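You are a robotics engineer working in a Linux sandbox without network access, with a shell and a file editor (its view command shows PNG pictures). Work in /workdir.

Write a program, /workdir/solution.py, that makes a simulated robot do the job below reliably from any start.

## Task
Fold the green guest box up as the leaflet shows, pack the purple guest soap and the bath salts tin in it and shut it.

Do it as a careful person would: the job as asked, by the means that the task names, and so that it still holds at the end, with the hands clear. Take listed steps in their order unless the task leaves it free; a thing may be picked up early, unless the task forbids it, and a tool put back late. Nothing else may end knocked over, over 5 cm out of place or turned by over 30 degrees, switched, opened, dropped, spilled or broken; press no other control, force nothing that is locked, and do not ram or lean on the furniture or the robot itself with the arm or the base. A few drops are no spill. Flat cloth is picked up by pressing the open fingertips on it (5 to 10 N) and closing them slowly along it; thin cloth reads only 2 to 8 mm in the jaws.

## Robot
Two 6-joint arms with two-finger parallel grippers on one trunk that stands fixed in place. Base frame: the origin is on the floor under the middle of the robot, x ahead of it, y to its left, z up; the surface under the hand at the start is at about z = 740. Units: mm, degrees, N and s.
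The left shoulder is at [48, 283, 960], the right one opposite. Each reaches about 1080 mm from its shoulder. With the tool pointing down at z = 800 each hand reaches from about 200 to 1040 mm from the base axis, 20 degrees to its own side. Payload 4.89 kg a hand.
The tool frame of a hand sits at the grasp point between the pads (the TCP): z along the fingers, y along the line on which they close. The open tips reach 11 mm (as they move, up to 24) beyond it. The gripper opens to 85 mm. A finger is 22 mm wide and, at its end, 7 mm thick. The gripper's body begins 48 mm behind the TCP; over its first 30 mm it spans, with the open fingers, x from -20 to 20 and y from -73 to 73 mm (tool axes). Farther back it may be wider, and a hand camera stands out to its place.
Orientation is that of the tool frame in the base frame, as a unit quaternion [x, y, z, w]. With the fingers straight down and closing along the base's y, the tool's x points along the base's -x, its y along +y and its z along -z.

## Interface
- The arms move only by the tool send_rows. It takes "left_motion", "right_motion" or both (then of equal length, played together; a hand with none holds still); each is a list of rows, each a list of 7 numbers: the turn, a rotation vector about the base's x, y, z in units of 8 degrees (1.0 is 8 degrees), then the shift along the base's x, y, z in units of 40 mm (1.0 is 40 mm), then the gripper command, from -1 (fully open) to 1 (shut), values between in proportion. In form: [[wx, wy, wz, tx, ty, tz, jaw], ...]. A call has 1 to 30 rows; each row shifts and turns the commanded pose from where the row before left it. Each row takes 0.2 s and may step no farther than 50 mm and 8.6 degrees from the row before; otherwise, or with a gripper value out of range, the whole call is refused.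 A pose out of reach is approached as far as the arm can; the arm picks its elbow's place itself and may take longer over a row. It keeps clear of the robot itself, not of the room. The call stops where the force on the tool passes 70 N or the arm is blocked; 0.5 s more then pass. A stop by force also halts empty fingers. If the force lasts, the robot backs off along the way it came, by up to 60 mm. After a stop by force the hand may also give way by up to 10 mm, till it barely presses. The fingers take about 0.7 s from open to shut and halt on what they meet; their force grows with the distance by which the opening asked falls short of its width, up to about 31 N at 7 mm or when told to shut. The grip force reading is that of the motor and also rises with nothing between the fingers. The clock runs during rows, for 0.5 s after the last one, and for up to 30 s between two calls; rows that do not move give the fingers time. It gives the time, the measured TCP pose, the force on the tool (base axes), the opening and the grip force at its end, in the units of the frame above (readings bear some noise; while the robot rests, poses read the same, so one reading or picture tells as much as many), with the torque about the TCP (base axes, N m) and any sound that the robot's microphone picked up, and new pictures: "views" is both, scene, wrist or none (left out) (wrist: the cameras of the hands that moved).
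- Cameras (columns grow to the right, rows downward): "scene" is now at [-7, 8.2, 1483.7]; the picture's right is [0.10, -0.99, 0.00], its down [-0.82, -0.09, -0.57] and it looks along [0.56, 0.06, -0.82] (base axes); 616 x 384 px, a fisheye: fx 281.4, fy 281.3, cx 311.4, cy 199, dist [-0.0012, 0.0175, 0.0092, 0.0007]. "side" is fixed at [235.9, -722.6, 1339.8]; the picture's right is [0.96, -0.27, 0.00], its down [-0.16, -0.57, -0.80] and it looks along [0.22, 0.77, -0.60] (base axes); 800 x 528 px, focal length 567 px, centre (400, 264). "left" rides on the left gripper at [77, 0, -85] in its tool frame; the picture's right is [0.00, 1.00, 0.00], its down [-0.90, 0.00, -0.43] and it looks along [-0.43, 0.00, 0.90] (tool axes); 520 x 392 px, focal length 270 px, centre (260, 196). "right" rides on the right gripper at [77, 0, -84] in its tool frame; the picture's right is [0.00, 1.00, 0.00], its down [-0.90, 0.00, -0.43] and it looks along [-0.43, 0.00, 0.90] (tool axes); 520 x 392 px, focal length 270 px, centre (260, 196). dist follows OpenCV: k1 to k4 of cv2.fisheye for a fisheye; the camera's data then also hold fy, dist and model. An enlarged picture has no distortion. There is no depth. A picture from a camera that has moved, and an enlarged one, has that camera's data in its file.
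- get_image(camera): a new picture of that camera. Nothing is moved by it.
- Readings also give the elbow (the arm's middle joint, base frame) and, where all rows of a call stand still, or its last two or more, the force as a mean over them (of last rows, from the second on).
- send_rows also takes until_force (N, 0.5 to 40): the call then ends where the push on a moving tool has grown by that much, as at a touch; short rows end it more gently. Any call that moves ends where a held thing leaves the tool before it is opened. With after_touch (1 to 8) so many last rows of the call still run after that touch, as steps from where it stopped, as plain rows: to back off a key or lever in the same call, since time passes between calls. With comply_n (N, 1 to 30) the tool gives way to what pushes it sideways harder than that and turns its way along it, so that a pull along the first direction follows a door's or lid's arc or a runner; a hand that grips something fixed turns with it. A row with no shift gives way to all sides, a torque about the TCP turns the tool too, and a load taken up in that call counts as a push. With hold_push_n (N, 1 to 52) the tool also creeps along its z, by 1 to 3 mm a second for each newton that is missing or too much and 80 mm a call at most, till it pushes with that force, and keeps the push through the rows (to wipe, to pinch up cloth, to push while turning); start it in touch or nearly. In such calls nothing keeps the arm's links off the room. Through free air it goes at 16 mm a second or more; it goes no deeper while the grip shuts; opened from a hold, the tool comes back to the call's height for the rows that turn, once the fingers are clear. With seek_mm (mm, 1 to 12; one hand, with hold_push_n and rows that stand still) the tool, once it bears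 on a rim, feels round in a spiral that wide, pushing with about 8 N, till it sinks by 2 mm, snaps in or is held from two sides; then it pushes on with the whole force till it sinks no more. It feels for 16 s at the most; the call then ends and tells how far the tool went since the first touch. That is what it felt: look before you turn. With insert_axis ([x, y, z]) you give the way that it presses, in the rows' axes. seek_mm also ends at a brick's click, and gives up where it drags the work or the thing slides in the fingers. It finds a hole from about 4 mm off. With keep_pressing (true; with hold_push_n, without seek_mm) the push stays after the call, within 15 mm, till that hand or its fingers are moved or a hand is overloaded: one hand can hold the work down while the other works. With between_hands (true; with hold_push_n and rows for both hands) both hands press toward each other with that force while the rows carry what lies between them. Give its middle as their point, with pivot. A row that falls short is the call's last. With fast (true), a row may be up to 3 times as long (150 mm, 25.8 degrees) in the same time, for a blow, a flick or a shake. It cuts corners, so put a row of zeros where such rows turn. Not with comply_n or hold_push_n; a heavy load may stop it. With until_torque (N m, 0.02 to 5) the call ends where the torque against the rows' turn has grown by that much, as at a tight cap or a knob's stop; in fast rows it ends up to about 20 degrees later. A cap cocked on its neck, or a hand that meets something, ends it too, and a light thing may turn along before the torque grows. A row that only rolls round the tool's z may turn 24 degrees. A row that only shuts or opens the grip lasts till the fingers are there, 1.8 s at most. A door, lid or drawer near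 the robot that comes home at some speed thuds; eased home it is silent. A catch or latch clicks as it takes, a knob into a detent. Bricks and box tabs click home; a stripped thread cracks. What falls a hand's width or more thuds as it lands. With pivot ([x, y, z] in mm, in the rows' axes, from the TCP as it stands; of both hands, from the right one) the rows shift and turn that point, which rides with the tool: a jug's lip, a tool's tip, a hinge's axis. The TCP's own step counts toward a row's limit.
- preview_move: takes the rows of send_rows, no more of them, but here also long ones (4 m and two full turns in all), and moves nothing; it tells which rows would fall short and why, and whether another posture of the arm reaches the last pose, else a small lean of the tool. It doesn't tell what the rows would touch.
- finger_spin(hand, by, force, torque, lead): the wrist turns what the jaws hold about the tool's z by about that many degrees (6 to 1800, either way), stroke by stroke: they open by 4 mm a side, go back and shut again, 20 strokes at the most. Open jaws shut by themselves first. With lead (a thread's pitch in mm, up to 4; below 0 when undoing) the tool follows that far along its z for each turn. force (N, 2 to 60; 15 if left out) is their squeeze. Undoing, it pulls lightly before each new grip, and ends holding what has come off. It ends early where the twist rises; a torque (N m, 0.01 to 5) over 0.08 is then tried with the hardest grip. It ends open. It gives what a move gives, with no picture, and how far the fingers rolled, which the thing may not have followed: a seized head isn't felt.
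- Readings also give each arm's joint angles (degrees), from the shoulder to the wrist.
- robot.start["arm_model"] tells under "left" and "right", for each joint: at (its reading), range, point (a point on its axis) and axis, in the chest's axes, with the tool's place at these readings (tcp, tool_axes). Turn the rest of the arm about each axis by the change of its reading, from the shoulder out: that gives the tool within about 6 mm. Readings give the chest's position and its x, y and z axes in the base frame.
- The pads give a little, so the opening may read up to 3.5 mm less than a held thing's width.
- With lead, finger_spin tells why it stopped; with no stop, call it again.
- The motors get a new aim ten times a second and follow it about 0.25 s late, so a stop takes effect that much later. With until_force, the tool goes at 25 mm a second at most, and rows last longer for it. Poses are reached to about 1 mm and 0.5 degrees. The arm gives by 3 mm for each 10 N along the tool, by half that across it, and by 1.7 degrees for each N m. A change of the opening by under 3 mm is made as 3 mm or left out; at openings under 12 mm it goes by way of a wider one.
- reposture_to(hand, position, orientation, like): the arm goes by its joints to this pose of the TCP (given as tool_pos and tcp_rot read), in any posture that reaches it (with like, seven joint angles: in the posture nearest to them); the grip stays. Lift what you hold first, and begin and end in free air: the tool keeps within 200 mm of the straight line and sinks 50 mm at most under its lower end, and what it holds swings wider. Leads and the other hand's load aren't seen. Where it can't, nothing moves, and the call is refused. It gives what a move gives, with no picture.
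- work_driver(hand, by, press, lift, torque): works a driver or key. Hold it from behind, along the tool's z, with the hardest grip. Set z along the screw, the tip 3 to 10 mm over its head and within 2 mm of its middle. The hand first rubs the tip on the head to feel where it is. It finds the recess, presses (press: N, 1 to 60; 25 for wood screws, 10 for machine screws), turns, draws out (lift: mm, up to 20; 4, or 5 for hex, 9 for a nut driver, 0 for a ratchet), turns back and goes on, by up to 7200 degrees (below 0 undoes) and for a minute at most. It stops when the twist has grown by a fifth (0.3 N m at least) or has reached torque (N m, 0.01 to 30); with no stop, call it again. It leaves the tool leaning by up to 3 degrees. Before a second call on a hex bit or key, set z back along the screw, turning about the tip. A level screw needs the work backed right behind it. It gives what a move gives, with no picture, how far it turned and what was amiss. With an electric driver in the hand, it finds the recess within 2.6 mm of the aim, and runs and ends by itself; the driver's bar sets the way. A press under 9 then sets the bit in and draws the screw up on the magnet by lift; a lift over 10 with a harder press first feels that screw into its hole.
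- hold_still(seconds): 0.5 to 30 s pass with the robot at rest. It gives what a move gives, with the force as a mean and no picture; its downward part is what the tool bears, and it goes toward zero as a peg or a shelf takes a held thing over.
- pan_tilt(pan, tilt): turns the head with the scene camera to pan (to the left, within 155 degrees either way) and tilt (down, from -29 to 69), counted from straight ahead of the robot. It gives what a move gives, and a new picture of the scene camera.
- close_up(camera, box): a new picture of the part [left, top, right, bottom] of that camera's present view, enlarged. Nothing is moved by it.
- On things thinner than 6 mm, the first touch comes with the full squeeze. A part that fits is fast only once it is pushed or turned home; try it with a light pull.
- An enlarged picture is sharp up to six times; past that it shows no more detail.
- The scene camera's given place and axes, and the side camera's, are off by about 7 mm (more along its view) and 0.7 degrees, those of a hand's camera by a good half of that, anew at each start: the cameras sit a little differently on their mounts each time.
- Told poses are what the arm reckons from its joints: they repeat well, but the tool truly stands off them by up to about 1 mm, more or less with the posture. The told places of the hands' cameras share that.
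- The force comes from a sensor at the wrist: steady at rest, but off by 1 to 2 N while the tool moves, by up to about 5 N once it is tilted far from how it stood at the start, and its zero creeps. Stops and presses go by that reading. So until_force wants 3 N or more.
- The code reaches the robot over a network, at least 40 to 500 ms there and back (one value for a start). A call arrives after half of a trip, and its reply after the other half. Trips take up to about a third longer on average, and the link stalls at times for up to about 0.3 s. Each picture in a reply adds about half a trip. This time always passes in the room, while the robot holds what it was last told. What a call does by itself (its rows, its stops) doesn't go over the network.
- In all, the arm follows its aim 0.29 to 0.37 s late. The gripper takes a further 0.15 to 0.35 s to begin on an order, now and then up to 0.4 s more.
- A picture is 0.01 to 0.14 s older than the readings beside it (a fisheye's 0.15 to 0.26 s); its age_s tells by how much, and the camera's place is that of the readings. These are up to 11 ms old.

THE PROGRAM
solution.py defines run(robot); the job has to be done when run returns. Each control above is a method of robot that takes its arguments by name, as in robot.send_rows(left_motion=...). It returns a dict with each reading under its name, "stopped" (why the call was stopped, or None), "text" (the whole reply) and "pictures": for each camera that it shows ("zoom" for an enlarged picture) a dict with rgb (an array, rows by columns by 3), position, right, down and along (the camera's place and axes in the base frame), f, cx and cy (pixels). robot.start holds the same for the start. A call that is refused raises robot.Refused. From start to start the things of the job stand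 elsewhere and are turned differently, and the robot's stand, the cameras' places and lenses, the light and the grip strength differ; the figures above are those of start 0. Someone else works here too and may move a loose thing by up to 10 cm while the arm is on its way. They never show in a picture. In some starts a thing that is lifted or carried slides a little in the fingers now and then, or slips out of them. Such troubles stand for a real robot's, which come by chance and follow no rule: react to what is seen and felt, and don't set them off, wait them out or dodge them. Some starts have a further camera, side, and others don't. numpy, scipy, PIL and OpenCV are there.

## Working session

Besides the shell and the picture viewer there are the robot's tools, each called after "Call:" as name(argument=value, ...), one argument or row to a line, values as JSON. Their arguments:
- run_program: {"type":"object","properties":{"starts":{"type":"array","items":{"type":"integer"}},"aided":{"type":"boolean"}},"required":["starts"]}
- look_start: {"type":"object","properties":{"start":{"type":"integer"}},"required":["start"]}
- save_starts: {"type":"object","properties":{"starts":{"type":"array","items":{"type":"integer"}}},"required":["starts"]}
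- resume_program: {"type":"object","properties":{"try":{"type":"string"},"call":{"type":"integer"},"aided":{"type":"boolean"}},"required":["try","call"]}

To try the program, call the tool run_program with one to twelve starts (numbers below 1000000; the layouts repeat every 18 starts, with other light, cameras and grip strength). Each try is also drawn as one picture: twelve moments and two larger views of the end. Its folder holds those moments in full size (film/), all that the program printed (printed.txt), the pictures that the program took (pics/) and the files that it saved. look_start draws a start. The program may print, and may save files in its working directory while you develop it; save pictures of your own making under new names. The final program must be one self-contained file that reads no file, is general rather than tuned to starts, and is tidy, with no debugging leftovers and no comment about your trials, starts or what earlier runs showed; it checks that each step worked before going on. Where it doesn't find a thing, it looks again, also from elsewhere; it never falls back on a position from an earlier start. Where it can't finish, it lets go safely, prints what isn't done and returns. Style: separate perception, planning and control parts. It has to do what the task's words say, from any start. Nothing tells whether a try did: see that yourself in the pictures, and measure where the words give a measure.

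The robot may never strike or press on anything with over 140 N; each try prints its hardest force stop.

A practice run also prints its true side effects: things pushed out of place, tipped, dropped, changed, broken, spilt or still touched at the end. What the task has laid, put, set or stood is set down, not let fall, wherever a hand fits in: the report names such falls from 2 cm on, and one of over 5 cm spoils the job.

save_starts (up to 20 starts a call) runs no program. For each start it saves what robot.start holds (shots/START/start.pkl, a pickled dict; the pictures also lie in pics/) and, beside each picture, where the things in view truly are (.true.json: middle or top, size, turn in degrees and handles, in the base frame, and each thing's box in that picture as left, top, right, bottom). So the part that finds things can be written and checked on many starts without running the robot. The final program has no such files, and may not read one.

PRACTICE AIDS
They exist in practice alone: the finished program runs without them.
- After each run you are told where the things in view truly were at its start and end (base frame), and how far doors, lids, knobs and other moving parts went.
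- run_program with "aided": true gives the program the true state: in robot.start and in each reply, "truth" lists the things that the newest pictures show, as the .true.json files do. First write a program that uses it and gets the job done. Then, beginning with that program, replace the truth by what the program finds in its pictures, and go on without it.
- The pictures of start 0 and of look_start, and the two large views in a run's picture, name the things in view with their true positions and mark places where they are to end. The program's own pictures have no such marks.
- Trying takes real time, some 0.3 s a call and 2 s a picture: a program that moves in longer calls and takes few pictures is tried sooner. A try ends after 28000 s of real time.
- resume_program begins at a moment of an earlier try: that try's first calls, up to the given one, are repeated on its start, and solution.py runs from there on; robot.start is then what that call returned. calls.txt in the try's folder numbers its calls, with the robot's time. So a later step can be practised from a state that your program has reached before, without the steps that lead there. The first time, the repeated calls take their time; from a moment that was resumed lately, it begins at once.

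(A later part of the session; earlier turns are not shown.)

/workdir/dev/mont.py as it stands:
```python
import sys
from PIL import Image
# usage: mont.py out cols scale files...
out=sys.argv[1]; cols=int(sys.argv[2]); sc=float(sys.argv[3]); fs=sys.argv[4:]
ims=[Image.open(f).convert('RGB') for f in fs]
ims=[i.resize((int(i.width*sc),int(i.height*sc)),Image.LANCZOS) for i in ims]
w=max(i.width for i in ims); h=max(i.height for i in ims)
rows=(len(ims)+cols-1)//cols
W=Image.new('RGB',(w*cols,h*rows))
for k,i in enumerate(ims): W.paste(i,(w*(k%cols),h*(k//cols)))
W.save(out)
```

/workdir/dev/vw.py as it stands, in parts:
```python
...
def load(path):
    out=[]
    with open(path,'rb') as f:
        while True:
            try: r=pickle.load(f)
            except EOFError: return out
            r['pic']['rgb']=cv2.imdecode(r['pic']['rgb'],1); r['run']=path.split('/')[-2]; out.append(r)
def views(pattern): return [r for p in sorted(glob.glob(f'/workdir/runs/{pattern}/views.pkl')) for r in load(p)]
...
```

```bash
cd /workdir; r=$(ls -d runs/036*); tail -9 $r/log.txt | sed -E 's/ (FFE|NFE)=[0-9]+//g' | cut -c1-170; ls $r/pics | tail -8; python3 dev/mont.py dev/a.png 2 1 $(ls $r/pics/*.png | tail -4)
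```

```text
#105 RANGE front wall 35 true 32.2 inner wall 19 true 25.7 7.5s
  #106 draw_sides t211 R(0 -59.6 68.7) e(0 -0.7 0.1) F(0 -1 1) w84.8  | FBE=92 FS=70 FW=32 IW=26 NBE=92 NS=70 (-0.2 0.3 -0.2)
  #108 draw_sides t229 R(1.3 -59.7 44.3) e(1.3 -0.7 4.8) F(-0 -0 15) w50.5  | FBE=92 FS=92 IW=26 NBE=93 NS=92 (0.1 0.2 -0.2)
  #110 roll_front_wall t230 L(-0.2 172.2 43.9) e(-0.2 0.9 0.3) F(0 0 0) w0.0 
  #111 roll_front_wall t234 L(0.1 57.4 23.4) e(0.1 0.6 0.1) F(-0 0 0) w12.0 
   SNAP rolled scene FBE=92 FS=92 IW=26 NBE=93 NS=92
   SNAP rolled left FBE=92 FS=92 IW=26 NBE=93 NS=92
   SNAP rolled right FBE=92 FS=92 IW=26 NBE=93 NS=92
   SNAP rolled side FBE=92 FS=92 IW=26 NBE=93 NS=92
140_scene.json
140_scene.png
141_left.json
141_left.png
142_right.json
142_right.png
143_side.json
143_side.png
```

View /workdir/dev/a.png

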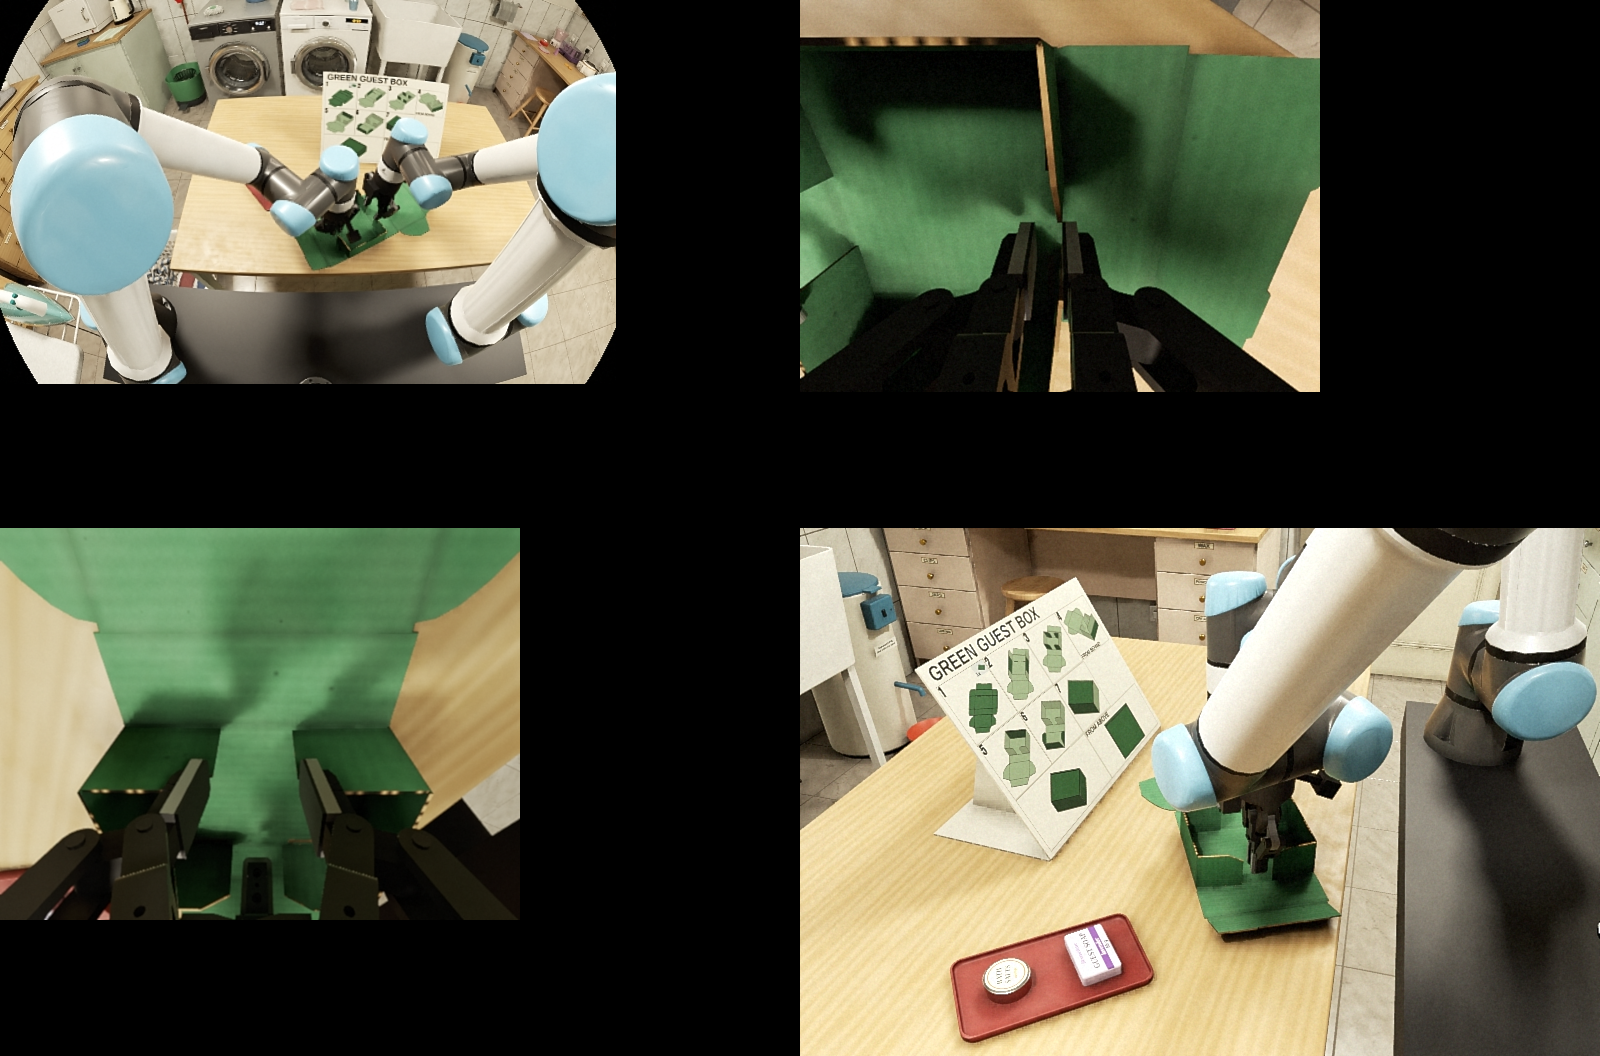

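```bash
cd /workdir
sed -n '/== pack tin/,/== shut_lid/p' runs/035_start6/log.txt | sed -E 's/ (FFE|NFE|FS|NS|IW|WT|NW|FW|FBE|NBE)=[0-9]+//g; s/(left|right)_mean[^|]*//' | cut -c1-200; echo; sed -n '/== pack tin/,/== shut_lid/p' runs/035_start7/log.txt | sed -E 's/ (FFE|NFE|FS|NS|IW|WT|NW|FW|FBE|NBE)=[0-9]+//g; s/(left|right)_mean[^|]*//' | cut -c1-170 | head -20
python3 - <<'E'
exec(open('/workdir/dev/vw.py').read())
last=None
for r in load('runs/035_start6/views.pkl'):
    t=r['seen'].get('guest box leaflet')
    if t and (last is None or np.abs(np.array(t['centre'])-last).max()>.6): print(r['n'],r['step'],t['centre'],t['yaw']); last=np.array(t['centre'])
    elif t: prev=r['n']
E
```

```text
#260 == pack tin t481
  #261 search t484 L(-10.0 161.7 170.5) e(-0.3 -0.1 0.5) F(-1 0 -0) w85.0 
#262 ITEM tin floor 5.0 (-0.1 -1.2 101.0) ('true', '(13.9 160.6 14.0)', 0)
  #263 fetch t485 L(14.1 159.2 84.9) e(0.4 -0.2 -0.2) F(-0 0 -0) w80.5 
#264 ITEM tin floor 5.0 (0.2 -1.5 101.0) ('true', '(13.9 160.6 14.0)', 0)
  #265 pick t487 L(13.3 159.0 36.7) e(-0.8 -0.1 0.1) F(-0 -0 1) w66.5 
  #266 pick t489 L(13.9 159.6 17.1) e(-0.2 0.5 0.5) F(-0 1 0) w66.5 
  #267 pick t491 L(14.2 159.0 13.0) e(0.1 0 0.2) F(-1 1 0) w49.2  
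  #268 carry t493 L(29.7 58.3 72.0) e(0.0 0.0 0.0) F(-0 0 0) w45.5 stopped in row 6 (left hand): the held thing left the tool; the commanded pose is now the measured one stopped in row 6 (left hand): 
#268 !! Trouble the tin slipped from the fingers 
  #269 let_go t494 R(10.8 -459.5 250.3) e(-0.5 0.5 0.3) F(0 0 0) w0.0 
  #270 let_go t497 L(29.6 58.3 200.3) e(-0.1 0.1 0.2) F(-1 1 1) w60.5 
  #271 let_go t499 L(49.5 419.3 249.5) e(-0.9 0.2 -0.5) F(0 0 -0) w0.0 
#271 == pack tin t499
  #272 search t501 L(-10.2 161.8 169.6) e(-0.5 -0.1 -0.4) F(-0 0 -1) w85.0 
#273 ITEM tin floor 5.0 (1.9 -0.2 74.0) ('true', '(28.0 117.9 18.0)', 10)
  #274 fetch t504 L(30.2 118.3 85.3) e(0.4 0.7 0.3) F(-1 0 0) w80.0 
#275 ITEM tin floor 5.0 (2.1 0.4 74.0) ('true', '(28.0 117.9 18.0)', 10)
  #276 pick t506 L(29.8 118.4 36.5) e(-0.3 0.2 0.1) F(-0 0 0) w66.0 
  #277 pick t508 L(30.1 118.6 17.0) e(-0.1 0.4 0.6) F(-0 -0 1) w66.0 
  #278 pick t510 L(30.2 118.6 13.8) e(0.0 0.4 0.7) F(-0 1 3) w50.8  
  #279 carry t512 L(39.0 -2.1 72.7) e(0 0.9 -0.1) F(-1 0 -1) w50.8 
#280 LOC FAIL truemoved(-0.1 0.9 -0.1) BW=27 0.3s
  #281 find_box t515 L(10.3 -95.0 203.3) e(0.2 0.1 0.0) F(-1 1 -1) w50.8 
#282 LOC err(-0.8 -1.6 0.3) truemoved(-0.1 0.9 -0.1) BW=27 F=41 0.3s
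#283 ITEM tin floor 195.15143621197433 None ('true', '(9.1 -93.8 208.0)', 9)
  #284 carry t518 L(38.9 -3.5 72.8) e(-0.1 -0.5 0) F(-0 0 -1) w50.8 
  #285 set_down t519 L(39.1 -3.3 33.8) e(0.1 -0.3 0.2) F(0 0 -1) w50.8 
  #286 set_down t521 L(39.2 -3.7 8.3) e(0.2 -0.7 1.8) F(-1 -0 3) w50.4 
  #287 set_down t523 L(38.8 -3.2 100.1) e(-0.2 -0.2 0) F(-1 1 -0) w56.4 
#288 LOC FAIL truemoved(0.8 1.6 -0.3) BW=27 0.3s
  #289 find_box t525 L(10.0 -95.4 204.2) e(0 -0.4 -0.2) F(-0 0 -1) w56.4 
#290 LOC err(-0.7 -1.6 0.3) truemoved(0.8 1.6 -0.3) BW=27 F=41 0.3s
#291 ITEM tin floor 1.5 (0.1 -0.3 75.0) ('true', '(37.3 -3.1 11.0)', 0)
#291 == shut_lid  t525

#226 == pack tin t456
  #227 search t459 L(85.9 286.9 170.3) e(-0.1 0.2 0.3) F(-1 -1 0) w85.0 
#228 ITEM tin floor 5.0 (2.3 -0.3 -79.0) ('true', '(17.7 297.1 14.0)', 0)
  #229 fetch t461 L(20.0 296.6 84.7) e(0.1 0.3 -0.4) F(-0 -0 0) w80.3 
#230 ITEM tin floor 5.0 (1.8 -0.8 -79.0) ('true', '(17.7 297.1 14.0)', 0)
  #231 pick t462 L(19.0 295.7 36.5) e(-0.4 -0.4 0) F(-0 -1 0) w66.2 
  #232 pick t464 L(19.1 295.7 16.6) e(-0.3 -0.4 0.1) F(-0 -0 1) w66.2 
  #233 pick t466 L(19.1 295.7 12.4) e(-0.3 -0.4 0.1) F(-0 -0 1) w46.2  
#233 !! Trouble the tin was not gripped 
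  #234 let_go t467 R(-111.0 -424.1 249.9) e(0.4 0.5 -0.1) F(-0 -1 0) w0.0 
  #235 let_go t470 L(19.1 296.1 200.0) e(-0.2 -0.1 0) F(1 1 -0) w60.3 
  #236 let_go t471 L(60.9 438.1 250.5) e(-0.2 -0.2 0.5) F(-0 -0 0) w0.0 
#236 == pack tin t471
  #237 search t473 L(86.1 285.7 169.9) e(0.2 -1.0 0.1) F(-0 0 1) w84.7 
#238 ITEM tin floor 5.0 (1.1 -1.2 -81.0) ('true', '(104.8 263.4 14.0)', 0)
  #239 fetch t474 L(104.8 261.9 84.7) e(-0.8 -0.1 -0.2) F(-1 0 1) w79.9 
#240 ITEM tin floor 5.0 (2.1 -0.7 -81.0) ('true', '(104.8 263.4 14.0)', 0)
  #241 pick t476 L(107.0 263.2 36.5) e(0.3 0.9 0.1) F(0 -0 0) w65.9 
  #242 pick t478 L(107.6 263.1 16.4) e(0.9 0.7 0) F(1 -0 0) w65.9 
  #243 pick t480 L(107.4 263.0 13.2) e(0.8 0.7 0.2) F(0 -1 0) w50.0  
3 survey  [677.0, -287.0, 873.0] -105.0
43 fold_edge far side [679.0, -287.0, 873.0] -105.0
96 fold_ear far back ear [680.0, -287.0, 873.0] -105.0
```

```bash
cd /workdir; grep -c "LOC FAIL" runs/035_*/log.txt; grep -h "LOC FAIL\|==" runs/035_start{3,6,7}/log.txt | grep -B1 "LOC FAIL" | grep -v '^--' | cut -c1-40 | tr '\n' ';'; echo; sed -n '1,/== fold_ear near back/p' runs/035_start6/log.txt | sed -E 's/(left|right)_mean[^|]*//' | grep -vE "feel_table|lift_edge|park|calibrate" | cut -c1-130
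python3 - <<'E'
exec(open('/workdir/dev/vw.py').read())
print([(r['n'],r['seen']['guest box leaflet']['centre'][0]) for r in load('runs/035_start6/views.pkl') if 'guest box leaflet' in r['seen']])
f=open('runs/035_start6/states.pkl','rb'); pickle.load(f); s=pickle.load(f); print(s['obstacles'],s['placer'])
print([r['seen']['guest box leaflet'] for r in load('runs/035_start6/views.pkl')[:1]])
E
```

```text
runs/035_start3/log.txt:6
runs/035_start6/log.txt:5
runs/035_start7/log.txt:3
runs/035_start8/log.txt:1
#43 == fold_ear near back ear t82;#45 LOC FAIL truemoved(1.2 1.1 0.1) FS=7;#147 == fold_edge flap t329;#149 LOC FAIL truemoved(1.8 1.3 -0.2) FB;#156 LOC FAIL truemoved(1.8 1.3 -0.2) FB;#198 == pack tin t419;#207 LOC FAIL truemoved(1.3 2.2 -0.4) BW;#215 LOC FAIL truemoved(2.0 1.9 -0.5) BW;#218 == shut_lid  t450;#253 LOC FAIL truemoved(0.8 1.1 -0.1) BW;#180 == fold_edge far wing t346;#205 LOC FAIL truemoved(0.5 0.4 0) FBE=9;#240 == pack soap t442;#251 LOC FAIL truemoved(0.6 -0.5 0.2) BW;#271 == pack tin t499;#280 LOC FAIL truemoved(-0.1 0.9 -0.1) B;#288 LOC FAIL truemoved(0.8 1.6 -0.3) BW;#291 == shut_lid  t525;#326 LOC FAIL truemoved(-1.2 1.3 0.3) BW;#236 == pack tin t471;#245 LOC FAIL truemoved(-1.5 0.2 0.1) BW;#253 LOC FAIL truemoved(-1.6 1.4 0.2) BW;#256 == shut_lid  t496;#291 LOC FAIL truemoved(-2.2 -0.1 -0.2) ;
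#0 == survey  t0
#9 CAL right mount [-3.42, 0.29, -6.54, -0.22, -0.01, 0.19] frame (361.9 -219.7 18.9) err(-0.3 -0.7 -0.2)
#16 CAL left mount [0.07, -0.86, 1.06, 0.26, -0.47, 0.13] frame (362.1 -219.4 19.1) err(-0.1 -0.3 0.0)
#16 == fold_edge near side t26
  #17 make_room t30 L(-0.2 -0.3 99.8) e(-0.3 -0.3 -0.2) F(-0 0 -0) w75.9 
#18 LOC err(-0.6 -0.1 0.0) truemoved(0.2 0.3 0)  0.1s
#18 DRAG left (24.3 19.6 -19.1)
  #19 press t32 L(0.2 -0.1 14.1) e(0.2 0.0 0.6) F(-0 0 0) w75.9 T-0.01 
  #20 press t33 L(0.5 0.2 1.7) e(0.5 0.3 7.2) F(-1 6 17) w78.9 T0.05 
  #22 drag t39 L(29.4 8.8 -3.2) e(-0.1 -1.7 1.7) F(-1 -3 8) w80.7 T-0.04 
  #23 lift_off t41 L(0 0.1 99.0) e(0 0.1 -1.1) F(-0 0 -1) w80.5 
#24 LOC err(-0.2 0.0 -0.1) truemoved(-2.9 -1.3 3.9)  0.1s
  #25 hold_for t43 L(52.3 29.6 100.3) e(0.3 0.1 0.4) F(-1 -2 -1) w32.4 
#26 LOC err(-0.1 -0.8 -0.1) truemoved(0.2 0 0.1)  0.1s
  #27 press t45 L(51.5 29.3 19.1) e(-0.5 -0.2 0.1) F(-1 -1 0) w32.4 T-0.19 
  #28 press t47 L(51.9 29.1 7.3) e(-0.1 -0.2 10.1) F(-4 1 24) w33.6 T0.16 
  #29 fold_edge t51 R(-153.0 25.9 100.4) e(0.5 0.0 -0.1) F(-1 0 0) w23.9 
#30 LOC err(-0.7 -1.3 -0.2) truemoved(0.1 0.5 0.0)  0.1s
  #37 fold_edge t67 R(-150.8 26.2 99.6) e(-0.9 0.1 -1.0) F(-0 -0 -0) w23.9 
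#38 LOC err(-0.6 -0.9 -0.3) truemoved(2.4 0.6 0.6) NS=73 0.1s
#38 RANGE near side 73 true 73.4 1.3s
#38 == fold_edge far side t67
  #39 lift_off t70 L(50.7 31.1 25.0) e(-0.2 0.5 -0.4) F(-2 -2 -1) w36.3 
  #40 press t72 L(-14.9 29.4 18.4) e(0.1 -0.1 -0.6) F(-2 -2 -0) w32.4 T-0.23 
  #41 press t74 L(-14.4 29.3 7.2) e(0.6 0.0 10.0) F(-5 1 24) w33.6 T-0.03 
  #42 fold_edge t76 R(153.6 -30.3 101.1) e(0.2 -0.4 0.6) F(0 -0 0) w23.9 
#43 LOC err(-0.7 -0.3 -0.2) truemoved(-0.1 1.6 0.4) NS=73 0.1s
  #49 fold_edge t91 R(151.7 -29.8 101.2) e(-0.4 0.2 0.2) F(0 -0 -0) w23.9 
#50 LOC err(-0.5 -0.1 -0.2) truemoved(0.2 -0.2 -0.1) FS=73 NS=73 0.1s
#50 RANGE far side 73 true 73.0 1.0s
#50 == fold_ear near back ear t91
[(3, 677.0), (7, 677.0), (12, 677.0), (43, 679.0), (50, 679.0), (96, 680.0), (168, 680.0), (197, 680.0), (205, 680.0), (207, 680.0)]
[(array([361.4,  79.3,  87.1]), array([ 58.3, 106.3]), 30, 0), (array([ 673.9, -286.5,  -16. ]), array([ 97., 220.]), 270, 0.6)] (array([ 361.9, -219.7,   18.9]), np.float64(199.68115687038667))
[{'name': 'guest box leaflet', 'centre': [677.0, -287.0, 873.0], 'size': [420.0, 193.0, 265.0], 'yaw': -105.0, 'tilt': 0, 'foot_top_z': [740.0, 1005.0]}]
```

```bash
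cd /workdir; ls; wc -l src/*; cat dev/build.sh; cat dev/hook.py
```

```text
__pycache__
dev
pics
runs
shots
solution.py
src
start0
  115 src/1_geometry.py
  151 src/2_box.py
  295 src/3_perception.py
  394 src/4_planning.py
  282 src/5_control.py
  336 src/6_job.py
 1573 total
#!/bin/sh
# build.sh [dev files...] : final program + optional dev hooks -> solution.py
cd /workdir; cat src/[1-6]_*.py "$@" > solution.py; python3 -m py_compile solution.py


# ================= DEV HOOK =================
import pickle, time, traceback
np.set_printoptions(precision=1, suppress=True, linewidth=200)
TRIES = 2
def log(*a):
    with open('log.txt', 'a') as f: print(*a, file=f)
def fm(v, n=1): return '(' + ' '.join(f'{x + 0:.{n}f}'.replace('-0.0', '0') for x in v) + ')'
REF = {('green guest box', 'centre'): (0, 0), ('inside', 'top'): (0, -1.34), ('back wall', 'pivot'): (0, -62), ('front wall', 'pivot'): (0, 62), ('left side', 'pivot'): (81, 0), ('right side', 'pivot'): (-81, 0)}
FLAT = {'lid': ((0, -116.1), ['back wall']), 'lid flap': ((0, -232.95), ['back wall', 'lid']), 'left lid wing': ((77.4, -175.1), ['back wall', 'lid']), 'right lid wing': ((-77.4, -175.1), ['back wall', 'lid']),
        'wall top': ((0, 116.05), ['front wall']), 'inner wall': ((0, 120.7), ['front wall', 'wall top']), 'left back ear': ((108.7, -59.65), ['left side']), 'left front ear': ((108.7, 59.65), ['left side']),
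        'right back ear': ((-108.7, -59.65), ['right side']), 'right front ear': ((-108.7, 59.65), ['right side'])}
def mine(n): return n.replace('left', 'far').replace('right', 'near').replace('lid wing', 'wing').replace('lid flap', 'flap')
DEV = {'truth': {}, 'seen': {}, 'n': 0, 'step': '', 'bench': None}
def true_frame():
    seen = DEV['seen']; P = []; Q = []
    for (n, k), p in REF.items():
        if n in seen: P.append(p); Q.append(seen[n][k][:2])
    for n, (p, chain) in FLAT.items():
        if n in seen and all(abs(DEV['truth'].get(c, {'now': 9})['now']) < 3 for c in chain): P.append(p); Q.append(seen[n]['pivot'][:2])
    if len(P) < 2 or np.ptp(np.array(P), axis=0).max() < 50: return None
    P = np.array(P, float); Q = np.array(Q, float); p = P - P.mean(0); q = Q - Q.mean(0)
    a = np.degrees(np.arctan2((p[:, 0] * q[:, 1] - p[:, 1] * q[:, 0]).sum(), (p * q).sum()))
    return Frame(*(Q.mean(0) - turn(Z, a).apply([*P.mean(0), 0])[:2]), a)
def true_angles(src='truth'): return {mine(n): t['now'] for n, t in DEV[src].items() if 'now' in t}
def short(an): return ' '.join(''.join(w[0] for w in n.split()).upper() + f'={a:.0f}' for n, a in sorted(an.items()) if abs(a) > 1.5)
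class Spy:
    def __init__(s, robot): s.r = robot; s.start = robot.start; s.Refused = robot.Refused; s.note(robot.start)
    def note(s, r):
        if r.get('truth'):
            DEV['seen'] = {t['name'].replace('green guest box ', ''): t for t in r['truth']}; DEV['truth'].update(DEV['seen'])
    def __getattr__(s, k):
        def call(*a, **kw):
            r = getattr(s.r, k)(*a, **kw); DEV['n'] += 1; s.note(r); DEV['clock'] = r.get('clock', DEV.get('clock', 0))
            b = DEV['bench']
            for cam, pic in (r.get('pictures') or {}).items():
                tf = true_frame()
                rec = dict(n=DEV['n'], step=DEV['step'], cam=cam, pic={**pic, 'rgb': cv2.imencode('.png', np.asarray(pic['rgb']))[1]}, angles=dict(b.box.angles), unsure=set(b.box.unsure), held=bool(b.held), offset=b.arms.offset.get(cam), prior=b.box.frame.place,
                           true=tf and tf.place, true_angles=true_angles(), seen=DEV['seen'], mount=b.mounts.get(cam))
                with open('views.pkl', 'ab') as f: pickle.dump(rec, f)
            return r
        return call
PROBE = ('shut_lid', 'crease_back_wall', 'draw_sides', 'leave_back_ears')
CHUNK = {'crease_back_wall': 5, 'shut_lid': 4}
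_send = Arms.play
def _play(self, paths, *a, **kw):
    import sys
    f = sys._getframe(1); direct = True
    while f.f_code.co_name in ('play', 'move', 'travel', '_play'): direct &= f.f_code.co_name != 'travel'; f = f.f_back
    n = len(list(paths.values())[0]); k = CHUNK.get(f.f_code.co_name)
    if k and direct and n > k + 2:
        for i in range(0, n, k):
            r = _play(self, {h: p[i:i + k] for h, p in paths.items()}, *a, **kw)
            if r: break
        return r
    r = _send(self, paths, *a, **kw); b = DEV['bench']; msg = ''
    for h in paths:
        m, c = b.measured(h), b.aim(h)
        msg += f" {h[0].upper()}{fm(m.tips)} e{fm(m.p - c.p)} F{fm(b.force(h), 0)} w{m.w:.1f}"
        if f.f_code.co_name in ('drag', 'press'): msg += f' T{self.torque(h) @ self.aim[h].R.apply(U):.2f}'
    extra = [l[:150] for l in self.reading['text'].split('\n') if l and not re.match(r'(clock|(left|right) joints allow|(left|right)_\w+( angles)?:|chest|head|stops so far)', l)]
    n = DEV['n']
    if f.f_code.co_name in PROBE and direct and DEV['truth']:
        self.robot.get_image(camera='scene'); tf = true_frame()
        extra += ['|', short(true_angles('seen')), tf and fm(np.r_[b.box.frame.from_base(tf.origin)[:2], tf.place[2] - b.box.frame.place[2]]), *[f"TILT{t['tilt']}" for k, t in DEV['seen'].items() if k == 'green guest box' and t['tilt']]]
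    log(f"  #{n} {f.f_code.co_name} t{DEV['clock']:.0f}{msg}", r or '', *extra)
    return r
Arms.play = _play
_locate = locate_box
def locate_box(view, box, held):
    t0 = time.process_time(); s = _locate(view, box, held); tf = true_frame(); f = s and s.frame
    ref = tf or box.frame
    err = f and np.r_[ref.from_base(f.origin)[:2], f.place[2] - ref.place[2]]
    log(f"#{DEV['n']} LOC", 'FAIL' if not f else ('err' if tf else 'moved') + fm(err), 'truemoved' + fm(np.r_[box.frame.from_base(tf.origin)[:2], tf.place[2] - box.frame.place[2]]) if tf else '', short(true_angles('seen')),
        *[f"TILT{t['tilt']}" for n, t in DEV['seen'].items() if n == 'green guest box' and t['tilt']], f'{time.process_time() - t0:.1f}s')
    return s
_range = crease_angles
def crease_angles(view, box, ranges):
    t0 = time.process_time(); r = _range(view, box, ranges)
    log(f"#{DEV['n']} RANGE", *[f"{k} {r[k] if r else -1:.0f} true {true_angles().get(k)}" for k in ranges], f'{time.process_time() - t0:.1f}s')
    return r
_item = find_item
def find_item(view, item, centre, floor, *a):
    f = _item(view, item, centre, floor, *a); t = DEV['seen'].get('purple guest soap' if item is SOAP else 'bath salts tin')
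    log(f"#{DEV['n']} ITEM {item.name} floor {floor}", f and (fm(f.place - [*t['centre'][:2], t['yaw']]) if t else fm(f.place)), t and ('true', fm(DEV['bench'].box.frame.from_base(t['centre'])), t['tilt']))
    return f
_cal = Job.calibrate
def calibrate(self, hand):
    _cal(self, hand); tf = true_frame()
    log(f"#{DEV['n']} CAL {hand} mount", np.round(self.bench.mounts[hand], 2).tolist(), 'frame', fm(self.box.frame.place), tf and 'err' + fm(self.box.frame.place - tf.place))
Job.calibrate = calibrate
_drag = Bench.drag
def drag(self, hand, goal):
    log(f"#{DEV['n']} DRAG {hand}", fm(goal.place - self.box.frame.place)); _drag(self, hand, goal)
Bench.drag = drag
_attempt = Job.attempt
def attempt(self, action, tries=3):
    DEV['step'] = name = getattr(action, 'func', action).__name__ + ' ' + ' '.join(getattr(a, 'name', a) for a in getattr(action, 'args', []))
    DEV['bench'] = self.bench
    def logged():
        log(f"#{DEV['n']} == {name} t{DEV.get('clock', 0):.0f}")
        with open('states.pkl', 'ab') as f:
            pickle.dump(dict(n=DEV['n'], step=name, place=self.box.frame.place, angles=dict(self.box.angles), unsure=set(self.box.unsure), offset=dict(self.bench.arms.offset), mounts=dict(self.bench.mounts), clicks=self.bench.arms.clicks,
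                             aim={h: (p.p, p.R.as_quat(), p.w) for h, p in self.bench.arms.aim.items()}, held=[k for k, v in HOLDS.items() if v is self.bench.held][:1],
                             obstacles=self.placer and [(o.frame.place, *o[1:]) for o in self.placer.obstacles], placer=self.placer and (self.placer.home, self.placer.near_limit)), f)
        try: action()
        except Exception as e:
            log(f"#{DEV['n']} !! {type(e).__name__} {e}", '' if isinstance(e, Trouble) else traceback.format_exc()); raise
    return _attempt(self, logged, min(tries, TRIES))
Job.attempt = attempt
_run = run
def run(robot):
    try: _run(Spy(robot))
    except Exception as e: log('CRASH', traceback.format_exc()); print('CRASH', repr(e))
```

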